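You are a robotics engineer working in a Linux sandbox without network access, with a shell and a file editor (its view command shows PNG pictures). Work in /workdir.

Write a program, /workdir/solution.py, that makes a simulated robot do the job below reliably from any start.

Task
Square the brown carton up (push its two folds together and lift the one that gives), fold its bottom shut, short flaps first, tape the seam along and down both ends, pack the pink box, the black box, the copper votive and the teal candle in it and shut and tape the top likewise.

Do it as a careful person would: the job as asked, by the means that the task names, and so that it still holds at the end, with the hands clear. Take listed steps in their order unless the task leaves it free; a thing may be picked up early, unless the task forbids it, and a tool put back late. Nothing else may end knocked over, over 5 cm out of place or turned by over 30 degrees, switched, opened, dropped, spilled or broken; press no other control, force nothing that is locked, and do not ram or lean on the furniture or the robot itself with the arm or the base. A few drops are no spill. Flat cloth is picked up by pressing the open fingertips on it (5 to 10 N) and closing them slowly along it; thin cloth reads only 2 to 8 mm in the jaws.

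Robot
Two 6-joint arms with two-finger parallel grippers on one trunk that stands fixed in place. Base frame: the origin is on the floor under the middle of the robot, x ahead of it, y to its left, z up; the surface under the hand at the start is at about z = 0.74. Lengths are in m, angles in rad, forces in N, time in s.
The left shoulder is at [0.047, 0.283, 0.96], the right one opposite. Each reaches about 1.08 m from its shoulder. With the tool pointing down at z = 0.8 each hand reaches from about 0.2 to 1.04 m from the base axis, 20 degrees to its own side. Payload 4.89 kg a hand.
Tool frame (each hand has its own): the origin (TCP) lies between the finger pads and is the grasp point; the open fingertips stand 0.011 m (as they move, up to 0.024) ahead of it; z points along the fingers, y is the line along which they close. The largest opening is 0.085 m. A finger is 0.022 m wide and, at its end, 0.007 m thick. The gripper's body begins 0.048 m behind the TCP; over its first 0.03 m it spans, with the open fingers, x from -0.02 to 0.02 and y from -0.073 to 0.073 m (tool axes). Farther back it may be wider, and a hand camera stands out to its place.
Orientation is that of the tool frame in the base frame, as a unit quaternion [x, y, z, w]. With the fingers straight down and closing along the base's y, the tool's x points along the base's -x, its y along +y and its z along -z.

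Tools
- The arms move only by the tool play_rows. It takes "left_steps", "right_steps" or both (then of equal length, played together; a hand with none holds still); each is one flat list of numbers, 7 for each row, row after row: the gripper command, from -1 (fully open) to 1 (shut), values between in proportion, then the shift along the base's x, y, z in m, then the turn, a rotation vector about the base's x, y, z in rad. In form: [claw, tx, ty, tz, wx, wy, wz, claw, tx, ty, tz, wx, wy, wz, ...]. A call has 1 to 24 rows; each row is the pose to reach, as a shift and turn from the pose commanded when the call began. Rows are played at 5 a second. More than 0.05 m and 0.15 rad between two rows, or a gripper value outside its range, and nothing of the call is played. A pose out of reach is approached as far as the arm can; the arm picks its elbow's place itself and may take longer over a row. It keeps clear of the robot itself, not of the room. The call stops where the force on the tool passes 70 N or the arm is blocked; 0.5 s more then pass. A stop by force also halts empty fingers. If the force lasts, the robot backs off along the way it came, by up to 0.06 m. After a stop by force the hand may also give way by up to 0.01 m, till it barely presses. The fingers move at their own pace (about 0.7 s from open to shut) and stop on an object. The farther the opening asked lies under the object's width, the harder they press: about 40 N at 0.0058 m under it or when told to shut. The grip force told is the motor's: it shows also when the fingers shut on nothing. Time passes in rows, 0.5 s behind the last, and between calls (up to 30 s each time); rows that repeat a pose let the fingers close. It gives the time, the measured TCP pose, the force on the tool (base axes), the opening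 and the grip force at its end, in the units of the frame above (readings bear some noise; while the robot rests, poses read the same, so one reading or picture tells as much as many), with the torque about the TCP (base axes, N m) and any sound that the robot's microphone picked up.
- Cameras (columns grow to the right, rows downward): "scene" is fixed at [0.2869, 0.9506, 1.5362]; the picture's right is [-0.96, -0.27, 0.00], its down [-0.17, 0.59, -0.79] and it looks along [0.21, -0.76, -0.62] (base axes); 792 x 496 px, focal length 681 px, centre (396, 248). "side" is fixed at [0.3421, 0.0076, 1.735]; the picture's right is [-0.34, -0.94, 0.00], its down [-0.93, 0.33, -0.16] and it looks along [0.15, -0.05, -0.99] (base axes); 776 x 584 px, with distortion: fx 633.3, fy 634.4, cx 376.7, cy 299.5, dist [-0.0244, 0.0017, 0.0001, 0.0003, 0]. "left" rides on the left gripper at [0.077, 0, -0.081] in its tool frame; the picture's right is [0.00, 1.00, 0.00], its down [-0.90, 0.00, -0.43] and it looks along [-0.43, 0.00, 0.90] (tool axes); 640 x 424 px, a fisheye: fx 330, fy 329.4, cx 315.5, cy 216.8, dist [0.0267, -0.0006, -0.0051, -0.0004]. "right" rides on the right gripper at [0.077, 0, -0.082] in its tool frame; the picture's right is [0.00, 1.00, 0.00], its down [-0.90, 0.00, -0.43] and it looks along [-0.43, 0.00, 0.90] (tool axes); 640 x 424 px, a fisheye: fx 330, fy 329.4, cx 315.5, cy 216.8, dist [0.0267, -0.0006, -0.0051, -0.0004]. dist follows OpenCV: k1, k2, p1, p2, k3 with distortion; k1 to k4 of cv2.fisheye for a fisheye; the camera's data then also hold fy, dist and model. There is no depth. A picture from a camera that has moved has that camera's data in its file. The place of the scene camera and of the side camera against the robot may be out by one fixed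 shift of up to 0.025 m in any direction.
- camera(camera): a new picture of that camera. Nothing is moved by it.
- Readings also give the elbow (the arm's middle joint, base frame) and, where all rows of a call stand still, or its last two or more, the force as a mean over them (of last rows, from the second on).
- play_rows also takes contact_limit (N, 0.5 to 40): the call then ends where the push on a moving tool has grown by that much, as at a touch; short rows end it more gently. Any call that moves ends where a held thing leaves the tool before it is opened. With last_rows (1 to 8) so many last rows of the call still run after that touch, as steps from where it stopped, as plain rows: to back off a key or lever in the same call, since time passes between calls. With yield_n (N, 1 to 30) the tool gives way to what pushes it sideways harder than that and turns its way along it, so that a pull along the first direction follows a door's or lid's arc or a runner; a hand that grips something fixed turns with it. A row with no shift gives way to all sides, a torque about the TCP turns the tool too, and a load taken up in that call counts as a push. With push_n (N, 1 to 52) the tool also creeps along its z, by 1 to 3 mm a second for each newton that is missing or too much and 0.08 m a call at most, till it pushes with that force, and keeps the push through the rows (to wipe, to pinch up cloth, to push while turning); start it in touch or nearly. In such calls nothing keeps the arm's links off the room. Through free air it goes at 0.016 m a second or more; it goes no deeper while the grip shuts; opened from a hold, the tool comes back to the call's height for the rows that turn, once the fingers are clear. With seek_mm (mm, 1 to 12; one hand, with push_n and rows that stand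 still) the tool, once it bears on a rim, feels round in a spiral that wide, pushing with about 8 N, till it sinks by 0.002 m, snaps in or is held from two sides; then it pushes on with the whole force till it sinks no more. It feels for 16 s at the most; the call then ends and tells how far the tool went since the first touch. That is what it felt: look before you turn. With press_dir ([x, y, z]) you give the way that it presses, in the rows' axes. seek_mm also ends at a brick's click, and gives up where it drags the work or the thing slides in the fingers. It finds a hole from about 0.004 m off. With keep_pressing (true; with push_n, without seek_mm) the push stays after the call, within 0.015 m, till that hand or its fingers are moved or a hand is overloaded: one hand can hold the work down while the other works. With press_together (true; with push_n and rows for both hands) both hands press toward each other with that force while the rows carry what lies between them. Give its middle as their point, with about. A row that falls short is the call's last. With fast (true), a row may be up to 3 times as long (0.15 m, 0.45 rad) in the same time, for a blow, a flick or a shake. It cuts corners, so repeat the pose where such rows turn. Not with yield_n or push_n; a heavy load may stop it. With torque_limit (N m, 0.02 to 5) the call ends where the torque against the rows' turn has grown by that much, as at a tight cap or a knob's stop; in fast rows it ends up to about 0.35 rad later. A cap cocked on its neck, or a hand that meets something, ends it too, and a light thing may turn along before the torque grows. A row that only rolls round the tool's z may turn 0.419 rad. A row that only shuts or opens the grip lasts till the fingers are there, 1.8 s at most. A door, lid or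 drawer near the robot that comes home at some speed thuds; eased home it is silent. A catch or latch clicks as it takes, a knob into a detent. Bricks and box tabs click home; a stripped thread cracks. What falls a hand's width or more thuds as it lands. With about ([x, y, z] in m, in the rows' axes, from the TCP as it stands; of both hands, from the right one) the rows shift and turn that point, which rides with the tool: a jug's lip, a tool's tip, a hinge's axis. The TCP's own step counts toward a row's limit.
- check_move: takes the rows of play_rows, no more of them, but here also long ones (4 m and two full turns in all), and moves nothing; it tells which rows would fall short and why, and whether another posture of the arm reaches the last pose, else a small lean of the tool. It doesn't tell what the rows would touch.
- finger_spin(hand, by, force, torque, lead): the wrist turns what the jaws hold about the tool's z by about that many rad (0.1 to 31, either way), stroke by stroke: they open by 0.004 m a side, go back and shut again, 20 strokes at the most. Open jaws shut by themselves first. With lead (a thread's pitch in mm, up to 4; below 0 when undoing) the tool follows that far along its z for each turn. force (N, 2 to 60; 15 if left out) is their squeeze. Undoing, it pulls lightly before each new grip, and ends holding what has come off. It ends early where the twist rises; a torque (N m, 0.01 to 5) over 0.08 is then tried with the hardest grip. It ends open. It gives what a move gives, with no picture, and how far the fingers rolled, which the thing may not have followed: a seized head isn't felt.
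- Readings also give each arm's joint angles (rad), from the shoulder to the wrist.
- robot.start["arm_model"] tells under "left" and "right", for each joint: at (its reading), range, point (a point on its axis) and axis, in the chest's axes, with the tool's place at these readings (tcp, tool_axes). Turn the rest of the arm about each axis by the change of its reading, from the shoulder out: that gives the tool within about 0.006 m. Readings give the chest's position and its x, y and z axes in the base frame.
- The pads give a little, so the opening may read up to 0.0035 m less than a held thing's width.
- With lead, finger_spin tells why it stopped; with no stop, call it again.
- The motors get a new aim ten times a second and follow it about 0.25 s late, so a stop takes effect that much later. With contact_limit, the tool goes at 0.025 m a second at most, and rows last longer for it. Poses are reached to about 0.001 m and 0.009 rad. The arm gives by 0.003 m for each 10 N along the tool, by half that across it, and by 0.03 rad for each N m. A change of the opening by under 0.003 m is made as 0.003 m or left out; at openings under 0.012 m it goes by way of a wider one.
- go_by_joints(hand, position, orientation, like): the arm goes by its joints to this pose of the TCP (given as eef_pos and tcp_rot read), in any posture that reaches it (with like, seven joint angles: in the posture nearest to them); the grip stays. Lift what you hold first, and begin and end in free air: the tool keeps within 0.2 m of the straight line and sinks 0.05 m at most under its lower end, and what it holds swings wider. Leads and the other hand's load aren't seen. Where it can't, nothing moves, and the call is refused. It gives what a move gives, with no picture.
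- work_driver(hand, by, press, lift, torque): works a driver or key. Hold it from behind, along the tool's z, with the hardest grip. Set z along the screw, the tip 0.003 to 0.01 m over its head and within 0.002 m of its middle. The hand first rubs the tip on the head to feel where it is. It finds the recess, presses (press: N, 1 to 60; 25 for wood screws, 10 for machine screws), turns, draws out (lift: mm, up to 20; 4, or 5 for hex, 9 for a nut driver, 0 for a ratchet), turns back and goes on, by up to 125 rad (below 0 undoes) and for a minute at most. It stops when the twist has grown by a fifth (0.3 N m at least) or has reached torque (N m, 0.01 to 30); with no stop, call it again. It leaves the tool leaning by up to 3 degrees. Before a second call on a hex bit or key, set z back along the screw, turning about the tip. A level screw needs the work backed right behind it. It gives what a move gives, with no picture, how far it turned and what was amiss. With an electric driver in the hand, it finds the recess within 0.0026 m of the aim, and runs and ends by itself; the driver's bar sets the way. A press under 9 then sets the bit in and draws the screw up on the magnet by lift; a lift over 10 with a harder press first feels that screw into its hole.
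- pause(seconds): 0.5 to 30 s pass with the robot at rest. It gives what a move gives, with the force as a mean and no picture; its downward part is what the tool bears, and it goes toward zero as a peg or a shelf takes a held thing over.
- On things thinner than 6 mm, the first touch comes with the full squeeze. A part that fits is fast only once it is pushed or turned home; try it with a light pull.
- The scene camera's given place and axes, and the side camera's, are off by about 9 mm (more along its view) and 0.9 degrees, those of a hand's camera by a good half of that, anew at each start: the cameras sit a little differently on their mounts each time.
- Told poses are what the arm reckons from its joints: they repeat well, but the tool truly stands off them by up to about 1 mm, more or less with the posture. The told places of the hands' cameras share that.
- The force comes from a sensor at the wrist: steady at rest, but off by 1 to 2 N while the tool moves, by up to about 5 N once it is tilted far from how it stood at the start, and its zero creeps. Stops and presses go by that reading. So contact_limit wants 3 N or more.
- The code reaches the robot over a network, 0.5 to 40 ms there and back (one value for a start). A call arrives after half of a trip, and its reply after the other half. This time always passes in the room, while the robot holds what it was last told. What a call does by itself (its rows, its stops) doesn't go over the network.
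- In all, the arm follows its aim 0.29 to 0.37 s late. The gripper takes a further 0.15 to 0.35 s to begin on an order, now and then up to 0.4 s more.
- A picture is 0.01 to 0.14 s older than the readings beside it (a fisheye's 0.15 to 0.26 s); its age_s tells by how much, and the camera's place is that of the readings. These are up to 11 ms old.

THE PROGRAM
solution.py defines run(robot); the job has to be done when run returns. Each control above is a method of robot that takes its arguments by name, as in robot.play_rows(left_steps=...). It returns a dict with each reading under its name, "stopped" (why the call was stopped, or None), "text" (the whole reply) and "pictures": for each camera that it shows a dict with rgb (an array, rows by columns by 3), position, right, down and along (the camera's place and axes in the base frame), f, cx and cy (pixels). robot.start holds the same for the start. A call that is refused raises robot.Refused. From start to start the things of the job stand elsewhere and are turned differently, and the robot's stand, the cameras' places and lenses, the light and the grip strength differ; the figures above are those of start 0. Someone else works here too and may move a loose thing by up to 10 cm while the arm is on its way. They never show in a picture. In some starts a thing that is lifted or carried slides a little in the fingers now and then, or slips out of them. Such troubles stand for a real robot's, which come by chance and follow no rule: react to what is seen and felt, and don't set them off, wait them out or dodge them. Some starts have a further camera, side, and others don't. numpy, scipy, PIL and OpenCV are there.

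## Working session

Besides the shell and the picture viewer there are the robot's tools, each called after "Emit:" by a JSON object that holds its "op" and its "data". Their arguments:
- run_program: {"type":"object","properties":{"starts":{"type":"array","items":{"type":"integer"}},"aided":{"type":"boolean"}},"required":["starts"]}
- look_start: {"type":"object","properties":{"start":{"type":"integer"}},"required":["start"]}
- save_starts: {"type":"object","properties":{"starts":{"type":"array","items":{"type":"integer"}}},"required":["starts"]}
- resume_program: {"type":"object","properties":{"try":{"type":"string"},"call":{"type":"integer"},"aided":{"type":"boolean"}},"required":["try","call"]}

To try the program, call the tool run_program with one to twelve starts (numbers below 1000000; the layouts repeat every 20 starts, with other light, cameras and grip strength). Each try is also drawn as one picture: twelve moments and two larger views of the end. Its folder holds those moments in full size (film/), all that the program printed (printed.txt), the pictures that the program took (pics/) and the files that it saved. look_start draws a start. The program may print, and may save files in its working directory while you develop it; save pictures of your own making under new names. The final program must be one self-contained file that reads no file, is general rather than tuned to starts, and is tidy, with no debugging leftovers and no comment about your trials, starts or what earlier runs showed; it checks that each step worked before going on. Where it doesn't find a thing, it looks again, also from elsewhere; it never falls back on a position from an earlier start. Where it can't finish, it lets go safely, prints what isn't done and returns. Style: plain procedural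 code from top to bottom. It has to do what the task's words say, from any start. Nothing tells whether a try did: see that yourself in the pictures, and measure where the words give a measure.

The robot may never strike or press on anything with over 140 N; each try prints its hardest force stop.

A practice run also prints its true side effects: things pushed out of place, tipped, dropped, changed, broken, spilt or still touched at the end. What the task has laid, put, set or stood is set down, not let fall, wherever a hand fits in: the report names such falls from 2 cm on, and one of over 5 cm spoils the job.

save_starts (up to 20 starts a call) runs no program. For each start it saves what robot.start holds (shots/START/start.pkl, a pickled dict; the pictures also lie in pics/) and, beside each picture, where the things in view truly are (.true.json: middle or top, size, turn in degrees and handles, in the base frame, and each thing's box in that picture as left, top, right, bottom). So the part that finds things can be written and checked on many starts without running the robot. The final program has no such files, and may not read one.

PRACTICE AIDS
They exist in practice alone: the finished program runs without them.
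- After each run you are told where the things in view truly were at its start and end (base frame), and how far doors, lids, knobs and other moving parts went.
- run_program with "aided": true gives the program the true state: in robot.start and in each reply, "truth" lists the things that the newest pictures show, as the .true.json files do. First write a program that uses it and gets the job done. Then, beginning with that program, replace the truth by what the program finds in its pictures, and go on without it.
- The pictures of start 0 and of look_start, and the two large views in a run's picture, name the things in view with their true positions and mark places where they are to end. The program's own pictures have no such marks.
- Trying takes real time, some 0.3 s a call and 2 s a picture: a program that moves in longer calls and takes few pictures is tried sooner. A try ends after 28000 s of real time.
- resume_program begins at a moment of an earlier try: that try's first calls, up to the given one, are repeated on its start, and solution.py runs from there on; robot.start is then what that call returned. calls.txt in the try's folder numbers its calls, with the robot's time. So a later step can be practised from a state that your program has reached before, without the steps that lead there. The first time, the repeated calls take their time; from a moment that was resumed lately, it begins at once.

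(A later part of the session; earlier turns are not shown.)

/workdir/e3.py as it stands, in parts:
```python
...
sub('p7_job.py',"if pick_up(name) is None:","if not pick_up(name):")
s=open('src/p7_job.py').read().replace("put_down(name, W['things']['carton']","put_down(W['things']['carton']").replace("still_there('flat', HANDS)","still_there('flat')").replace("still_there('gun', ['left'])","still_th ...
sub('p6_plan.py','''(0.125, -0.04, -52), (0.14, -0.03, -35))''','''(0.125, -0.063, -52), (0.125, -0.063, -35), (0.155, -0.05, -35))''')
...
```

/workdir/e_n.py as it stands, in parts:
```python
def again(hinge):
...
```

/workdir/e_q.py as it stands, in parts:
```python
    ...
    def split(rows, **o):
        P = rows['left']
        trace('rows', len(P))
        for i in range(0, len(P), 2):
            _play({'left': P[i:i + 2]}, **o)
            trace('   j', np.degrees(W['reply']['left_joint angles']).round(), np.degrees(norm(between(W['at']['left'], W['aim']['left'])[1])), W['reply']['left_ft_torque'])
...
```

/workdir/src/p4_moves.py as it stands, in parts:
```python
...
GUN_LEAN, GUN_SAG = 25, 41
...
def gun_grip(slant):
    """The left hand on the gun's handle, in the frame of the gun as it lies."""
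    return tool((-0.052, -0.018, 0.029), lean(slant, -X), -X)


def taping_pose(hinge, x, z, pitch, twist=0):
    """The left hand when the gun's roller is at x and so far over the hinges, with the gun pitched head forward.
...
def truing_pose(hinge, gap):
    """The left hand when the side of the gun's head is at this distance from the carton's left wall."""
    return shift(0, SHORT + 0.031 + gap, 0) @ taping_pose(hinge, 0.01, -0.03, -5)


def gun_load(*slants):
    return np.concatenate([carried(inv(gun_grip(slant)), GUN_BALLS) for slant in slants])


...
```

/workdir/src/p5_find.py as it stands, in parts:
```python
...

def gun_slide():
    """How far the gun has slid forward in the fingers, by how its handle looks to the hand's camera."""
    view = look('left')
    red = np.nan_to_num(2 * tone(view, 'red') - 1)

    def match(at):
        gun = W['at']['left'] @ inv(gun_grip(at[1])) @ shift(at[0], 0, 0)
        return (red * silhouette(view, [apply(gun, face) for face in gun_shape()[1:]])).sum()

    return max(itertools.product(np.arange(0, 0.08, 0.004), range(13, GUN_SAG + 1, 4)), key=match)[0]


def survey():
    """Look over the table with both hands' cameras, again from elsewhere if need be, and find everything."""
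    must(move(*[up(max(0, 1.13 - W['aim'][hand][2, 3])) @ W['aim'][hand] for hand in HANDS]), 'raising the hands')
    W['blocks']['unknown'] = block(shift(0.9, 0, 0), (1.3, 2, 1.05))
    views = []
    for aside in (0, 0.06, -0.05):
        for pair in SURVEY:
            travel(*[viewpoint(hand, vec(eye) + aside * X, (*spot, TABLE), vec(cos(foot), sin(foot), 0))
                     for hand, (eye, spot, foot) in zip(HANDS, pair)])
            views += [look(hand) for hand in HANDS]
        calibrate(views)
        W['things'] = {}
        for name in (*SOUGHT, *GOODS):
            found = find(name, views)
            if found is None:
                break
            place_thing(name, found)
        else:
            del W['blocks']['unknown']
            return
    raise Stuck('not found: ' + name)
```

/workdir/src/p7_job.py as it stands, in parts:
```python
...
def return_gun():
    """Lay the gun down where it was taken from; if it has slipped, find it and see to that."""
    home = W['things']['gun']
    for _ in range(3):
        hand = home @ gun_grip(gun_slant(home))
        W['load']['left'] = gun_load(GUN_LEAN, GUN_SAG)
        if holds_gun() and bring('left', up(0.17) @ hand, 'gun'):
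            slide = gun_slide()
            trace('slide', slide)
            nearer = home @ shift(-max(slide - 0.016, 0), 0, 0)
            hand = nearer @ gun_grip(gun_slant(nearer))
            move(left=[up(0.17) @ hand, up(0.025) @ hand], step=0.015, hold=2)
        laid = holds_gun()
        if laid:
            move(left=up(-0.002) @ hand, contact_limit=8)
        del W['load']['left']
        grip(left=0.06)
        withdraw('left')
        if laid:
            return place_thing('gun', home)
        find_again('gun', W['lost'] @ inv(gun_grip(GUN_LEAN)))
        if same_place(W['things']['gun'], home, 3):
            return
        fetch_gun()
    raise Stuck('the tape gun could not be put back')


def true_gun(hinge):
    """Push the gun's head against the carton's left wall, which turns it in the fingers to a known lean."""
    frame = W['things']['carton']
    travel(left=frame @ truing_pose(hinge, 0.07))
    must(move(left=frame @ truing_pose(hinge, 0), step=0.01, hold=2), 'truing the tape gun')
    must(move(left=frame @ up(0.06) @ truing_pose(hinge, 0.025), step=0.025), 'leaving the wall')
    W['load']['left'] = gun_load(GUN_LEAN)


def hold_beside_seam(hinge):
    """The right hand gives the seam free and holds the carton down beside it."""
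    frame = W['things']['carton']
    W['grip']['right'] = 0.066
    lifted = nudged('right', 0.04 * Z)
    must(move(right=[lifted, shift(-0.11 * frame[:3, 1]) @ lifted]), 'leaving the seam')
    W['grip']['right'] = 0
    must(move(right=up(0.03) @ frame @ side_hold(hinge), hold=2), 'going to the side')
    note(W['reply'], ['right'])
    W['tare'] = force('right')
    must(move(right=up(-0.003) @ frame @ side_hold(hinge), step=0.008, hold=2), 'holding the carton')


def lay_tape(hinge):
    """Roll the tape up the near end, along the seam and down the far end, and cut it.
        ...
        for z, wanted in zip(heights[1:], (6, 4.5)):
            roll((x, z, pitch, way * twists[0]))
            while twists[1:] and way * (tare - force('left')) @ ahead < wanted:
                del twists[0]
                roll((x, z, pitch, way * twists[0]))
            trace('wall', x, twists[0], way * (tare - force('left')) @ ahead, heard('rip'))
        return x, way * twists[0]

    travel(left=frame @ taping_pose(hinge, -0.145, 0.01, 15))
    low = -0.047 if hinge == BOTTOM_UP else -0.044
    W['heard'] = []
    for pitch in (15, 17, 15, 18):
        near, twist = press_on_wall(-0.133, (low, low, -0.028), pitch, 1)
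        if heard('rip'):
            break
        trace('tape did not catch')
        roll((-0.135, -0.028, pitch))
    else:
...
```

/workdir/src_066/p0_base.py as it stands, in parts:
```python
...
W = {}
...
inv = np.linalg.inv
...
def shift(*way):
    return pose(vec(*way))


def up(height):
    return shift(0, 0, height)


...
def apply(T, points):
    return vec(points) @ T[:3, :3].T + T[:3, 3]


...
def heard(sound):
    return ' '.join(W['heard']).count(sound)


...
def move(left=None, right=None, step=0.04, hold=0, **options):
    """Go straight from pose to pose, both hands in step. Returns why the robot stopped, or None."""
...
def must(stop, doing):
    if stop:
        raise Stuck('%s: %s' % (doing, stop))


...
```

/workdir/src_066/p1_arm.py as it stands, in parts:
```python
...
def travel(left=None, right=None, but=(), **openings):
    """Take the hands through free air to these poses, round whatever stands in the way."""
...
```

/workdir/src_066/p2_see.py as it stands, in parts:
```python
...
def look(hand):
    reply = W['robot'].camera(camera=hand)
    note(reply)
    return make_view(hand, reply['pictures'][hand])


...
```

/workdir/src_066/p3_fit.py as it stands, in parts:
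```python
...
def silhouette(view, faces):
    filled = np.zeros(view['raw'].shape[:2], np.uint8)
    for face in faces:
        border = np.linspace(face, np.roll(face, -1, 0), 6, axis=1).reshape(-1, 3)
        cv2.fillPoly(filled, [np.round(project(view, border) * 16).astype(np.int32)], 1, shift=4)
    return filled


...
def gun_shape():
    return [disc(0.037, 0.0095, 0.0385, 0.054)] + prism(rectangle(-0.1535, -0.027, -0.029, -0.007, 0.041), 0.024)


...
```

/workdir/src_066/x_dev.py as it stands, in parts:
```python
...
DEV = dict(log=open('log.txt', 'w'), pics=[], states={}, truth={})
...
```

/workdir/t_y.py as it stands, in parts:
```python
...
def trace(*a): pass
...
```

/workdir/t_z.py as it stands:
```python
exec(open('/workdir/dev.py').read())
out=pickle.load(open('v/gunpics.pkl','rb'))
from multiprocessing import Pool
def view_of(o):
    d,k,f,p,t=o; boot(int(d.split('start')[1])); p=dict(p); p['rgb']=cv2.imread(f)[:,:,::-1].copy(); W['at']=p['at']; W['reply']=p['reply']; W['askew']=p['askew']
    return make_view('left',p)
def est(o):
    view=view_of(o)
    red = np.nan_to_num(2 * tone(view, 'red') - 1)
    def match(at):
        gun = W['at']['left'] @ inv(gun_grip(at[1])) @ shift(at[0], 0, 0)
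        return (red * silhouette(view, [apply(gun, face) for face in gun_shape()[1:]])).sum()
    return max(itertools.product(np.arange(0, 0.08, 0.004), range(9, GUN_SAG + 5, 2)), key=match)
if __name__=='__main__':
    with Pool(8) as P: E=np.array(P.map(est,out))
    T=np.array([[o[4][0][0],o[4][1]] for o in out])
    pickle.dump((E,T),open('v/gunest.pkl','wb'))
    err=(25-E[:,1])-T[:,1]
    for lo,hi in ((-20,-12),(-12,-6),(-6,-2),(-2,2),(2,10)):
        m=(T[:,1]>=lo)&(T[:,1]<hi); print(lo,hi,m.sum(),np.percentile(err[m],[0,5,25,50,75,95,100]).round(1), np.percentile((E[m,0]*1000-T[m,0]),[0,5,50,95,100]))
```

View /workdir/v/a.png

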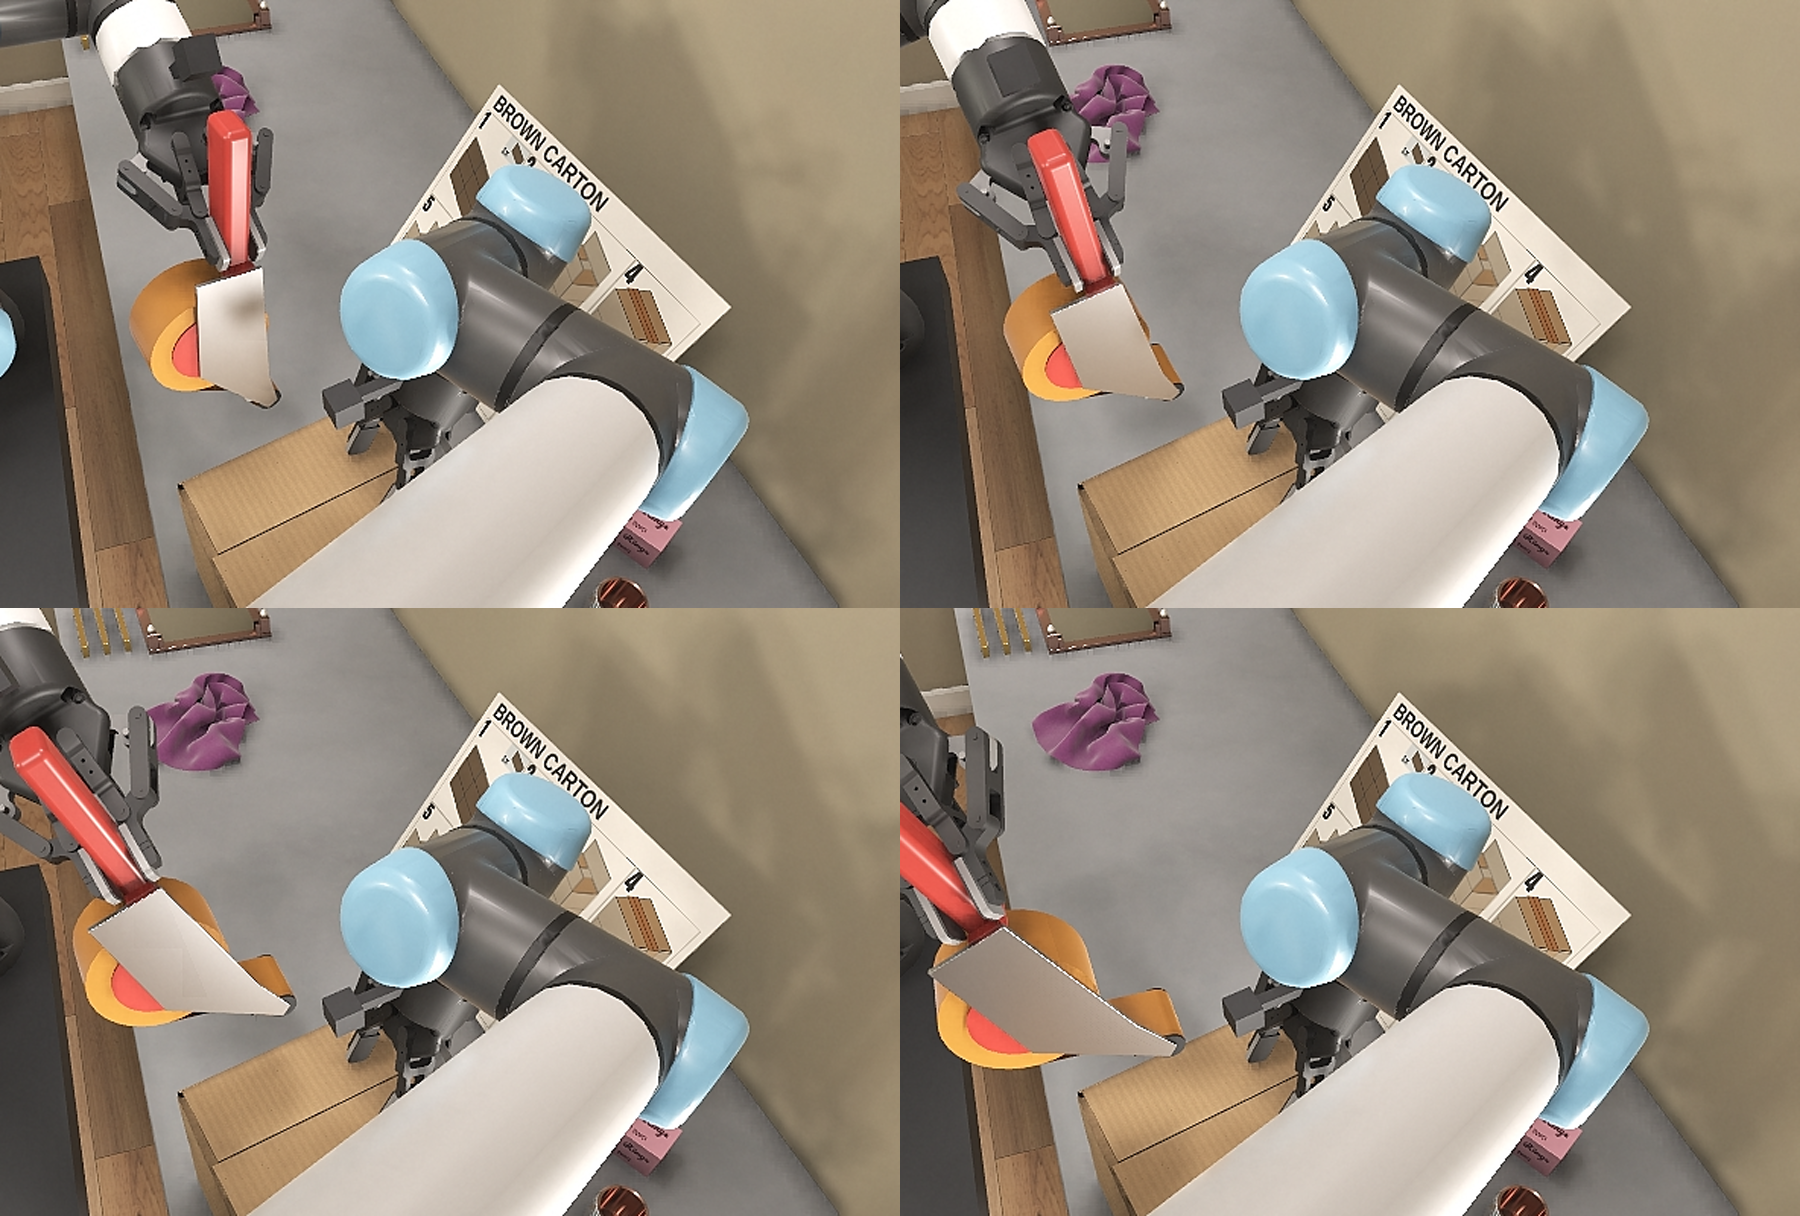

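```bash
cd /workdir && awk '$1>=296 && $1<=340' runs/067_start301/log.txt | grep -v " pic " | sed 's/ r\[[^]]*\] F\[[^]]*\] o[0-9g]*//' | cut -c1-230; echo; awk '$1>=416 && $1<=440' runs/067_start416/log.txt | grep -v " pic " | sed 's/ r\[[^]]*\] F\[[^]]*\] o[0-9g]*//' | cut -c1-230
```

```text
 297.2    . l[469, 25, 1134] F[-1.9, -2.5, 6.0] o22g22 
 299.6    . l[469, 25, 1134] F[-2.0, -3.2, 5.4] o22g22 
 301.6    . l[469, 25, 1134] F[-1.3, -3.4, 4.8] o22g22 
 304.2    . l[527, 39, 1134] F[-2.9, -3.3, 5.1] o22g22 heard: rip, rip
 307.6    . l[615, 59, 1131] F[-3.0, -3.4, 5.9] o22g22 heard: rip, rip
 310.4    . l[677, 74, 1111] F[-4.1, -3.8, 5.6] o22g22 
 313.1    . l[734, 86, 1081] F[-3.3, -4.4, 4.5] o23g22 heard: rip
 315.5    . l[774, 96, 1080] F[-3.0, -3.8, -1.7] o22g22 heard: rip
 315.5 tape heard 6 0 True
 316.7    . l[774, 96, 1070] F[-2.5, -4.0, -0.9] o22g22 
 317.9    . l[771, 96, 1070] F[-2.9, -3.2, -0.6] o22g21 
 319.1    . l[768, 95, 1070] F[-3.0, -3.8, -1.8] o22g21 
 320.3    . l[764, 94, 1070] F[-2.3, -3.6, -1.9] o22g22 
 321.4    . l[761, 93, 1070] F[-1.2, -3.2, -1.1] o22g22 
 322.6    . l[760, 93, 1070] F[-0.7, -3.7, -2.1] o22g22 
 324.0    . l[761, 94, 1060] F[0.7, -3.7, -0.5] o23g22 
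 325.2    . l[761, 94, 1060] F[1.6, -3.3, -0.5] o23g22 
 326.4    . l[761, 94, 1060] F[0.5, -3.7, -0.8] o24g21 
 327.6    . l[761, 93, 1060] F[0.2, -3.4, -1.7] o25g22 heard: rip
 328.7    . l[761, 93, 1060] F[0.4, -3.6, -1.7] o26g22 heard: rip
 329.9    . l[762, 93, 1060] F[0.6, -4.1, -1.7] o27g22 
 329.9 wall 0.116 11 2.996 2
 331.7    . l[761, 93, 1040] F[2.1, -3.0, -0.4] o27g22 heard: rip
 331.7 wall 0.116 11 4.707 3
 331.7 tape heard 3 0 True
 335.1    . l[761, 93, 1016] F[0.3, -3.0, -0.1] o27g22 
 335.1 near, top, beyond, far -0.122 0.009 0.131 0.116
 335.1 tape heard 0 0 False
 337.1    . l[740, 89, 1033] F[1.7, -2.8, -1.5] o27g22 heard: snap
 339.1    . l[739, 88, 1033] F[-1.6, -4.2, -0.7] o23g21 
 339.1 gun off [ 7. -4.  2.] twist 1.9 lean -3.6 [0.6, -0.51, 0.42]

 416.6    . l[675, 74, 1083] F[-0.8, 0.1, -4.6] o22g20 heard: rip
 416.6 tape heard 10 0 True
 417.8    . l[674, 74, 1073] F[0.3, 0.5, -4.9] o22g20 
 419.1    . l[672, 73, 1073] F[-0.2, 0.2, -4.5] o22g20 
 420.3    . l[668, 72, 1073] F[-0.3, 0.0, -5.1] o22g19 
 421.6    . l[664, 70, 1073] F[-0.4, 0.2, -5.1] o22g20 
 422.9    . l[660, 69, 1073] F[2.1, 1.1, -5.0] o22g20 
 424.3    . l[661, 70, 1064] F[2.6, 1.0, -4.6] o23g21 
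 425.6    . l[661, 70, 1063] F[2.3, 1.2, -4.5] o24g21 
 426.9    . l[661, 70, 1063] F[1.8, 0.9, -4.8] o24g20 
 428.1    . l[661, 69, 1063] F[2.4, 1.0, -4.7] o25g21 
 429.4    . l[661, 70, 1063] F[3.0, 1.6, -4.2] o26g21 heard: rip
 430.6    . l[661, 70, 1064] F[3.1, 1.2, -4.7] o28g20 
 430.6 wall 0.122 11 2.865 1
 432.5    . l[661, 70, 1043] F[3.1, 0.8, -4.5] o28g21 heard: rip
 432.5 wall 0.122 11 2.722 2
 432.5 tape heard 2 0 True
 436.0    . l[662, 70, 1019] F[2.9, 1.8, -3.8] o28g20 
 436.0 near, top, beyond, far -0.122 0.012 0.138 0.122
 436.0 tape heard 0 0 False
 438.0    . l[642, 63, 1037] F[8.2, 3.4, -1.1] o28g21 heard: snap
 439.5    . l[640, 60, 1035] F[0.6, 0.5, -4.7] o25g21 
 439.5 gun off [17. -9.  3.] twist 2.6 lean -7.3 [0.02, -0.34, -0.06]
```

```bash
cd /workdir && cp -r src src_070 && cat sub.py && cat > ed1.py <<'E'
from sub import *
import re
f='src/p5_find.py'; s=open(f).read()
a=s.index('def gun_slide():'); b=s.index('def survey():')
s=s[:a]+'''def see_handle():
    """How far the gun has slid forward in the fingers, and the pixels of the hand's camera that its red handle fills."""
    view = look('left')
    red, green, blue = np.moveaxis(cv2.blur(view['raw'].astype(np.float32), (5, 5)) + 3, -1, 0)
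    handle = (red > 1.6 * green) & (red * blue > 1.5 * green ** 2) & (np.abs(np.arange(red.shape[1]) - view['centre'][0]) < 220)

    def match(at):
        gun = W['at']['left'] @ inv(gun_grip(at[1])) @ shift(at[0], 0, 0)
        return ((2 * handle - 1) * silhouette(view, [apply(gun, face) for face in gun_shape()[1:]])).sum()

    return max(itertools.product(np.arange(0, 0.08, 0.004), range(13, GUN_SAG + 1, 4)), key=match)[0], handle


'''+s[b:]
open(f,'w').write(s)
f='src/p7_job.py'; s=open(f).read()
s=s.replace('''            slide = gun_slide()
''','''            slide = see_handle()[0]
''')
a=s.index('def true_gun(hinge):'); b=s.index('def hold_beside_seam')
s=s[:a]+'''def ready_gun(hinge):
    """Push the gun's head against the left wall, which turns it in the fingers to a known lean, and take it to the near end.

    Returns whether it got there without sliding or turning again."""
    frame = W['things']['carton']
    for _ in range(4):
        W['load']['left'] = gun_load(GUN_LEAN, GUN_SAG)
        travel(left=frame @ truing_pose(hinge, 0.07))
        must(move(left=frame @ truing_pose(hinge, 0), step=0.01, hold=2), 'truing the tape gun')
        must(move(left=frame @ up(0.06) @ truing_pose(hinge, 0.025), step=0.025, hold=2), 'leaving the wall')
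        W['load']['left'] = gun_load(GUN_LEAN)
        slide, before = see_handle()
        if slide > 0.022:
            break
        travel(left=frame @ taping_pose(hinge, -0.145, 0.01, 15))
        after = see_handle()[1]
        trace('handle', slide, (before & after).sum() / (before | after).sum())
        if (before & after).sum() > 0.8 * (before | after).sum():
            return True
    return False


'''+s[b:]
s=s.replace('''    travel(left=frame @ taping_pose(hinge, -0.145, 0.01, 15))
    low =''','''    low =''')
s=s.replace('''            true_gun(hinge)
            whole = gun_slide() < 0.022 and lay_tape(hinge)
''','''            whole = ready_gun(hinge) and lay_tape(hinge)
''')
open(f,'w').write(s)
E
python3 ed1.py && cat > t_ae.py <<'E'
exec(open('/workdir/t_z.py').read().split("if __name__")[0])
def est(o):
    global look
    v=view_of(o); look=lambda h:v
    return see_handle()[0]
if __name__=='__main__':
    O=out[::2]
    with Pool(2) as P: E=np.array(P.map(est,O))
    T=np.array([[o[4][0][0],o[4][1],o[4][2]] for o in O])
    for lo,hi in ((-20,-12),(-12,-6),(-6,-2),(-2,2),(2,10)):
        m=(T[:,1]>=lo)&(T[:,1]<hi); print(lo,hi,m.sum(),np.percentile((E[m]*1000-T[m,0]),[0,5,50,95,100]))
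    print(np.c_[E*1000,T][T[:,0]>17])
E
python3 t_ae.py; grep -n "gun_slide\|true_gun" src/*.py e_*.py | head
```

```text
def sub(f,a,b):
    f='/workdir/src/'+f if not f.startswith('/') else f
    s=open(f).read(); assert s.count(a)==1,(f,a,s.count(a)); open(f,'w').write(s.replace(a,b))
def redef(f,first,nxt,new):
    f='/workdir/src/'+f; s=open(f).read(); a=s.index(first); b=s.index(nxt,a+1) if nxt else len(s); open(f,'w').write(s[:a]+new+s[b:])
-20 -12 53 [ 0.   2.6  6.   8.  11. ]
-12 -6 25 [1. 3. 5. 9. 9.]
-6 -2 12 [1.   1.   4.5  5.45 6.  ]
-2 2 97 [-7. -6.  3.  8. 10.]
2 10 6 [-7.  -6.5 -1.   3.5  5. ]
[[ 20.   19.  -14.2   0.1]
 [ 24.   19.  -14.6  -0. ]
 [ 24.   19.  -14.9   0.1]]
e_g.py:2:_true = true_gun
e_g.py:6:def true_gun(hinge):
e_x.py:8:    true_gun(hinge)
e_y.py:28:    true_gun(hinge)
```

```bash
cd /workdir && cat e_w2.py > e_fw.py && cat >> e_fw.py <<'E'


_lay2, _trace = lay_tape, trace


def trace(*a):
    if a and isinstance(a[0], str) and a[0].startswith('near, top'):
        DEV['far'] = True
    _trace(*a)


def lay_tape(hinge):
    DEV['far'] = False
    r = _lay2(hinge)
    trace('LAID', r, DEV['far'], heard('snap'))
    return r or (DEV['far'] and heard('snap') > 0)
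E
EXP=e_fw.py ./mk 9
```

```text
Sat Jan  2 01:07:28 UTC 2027
```

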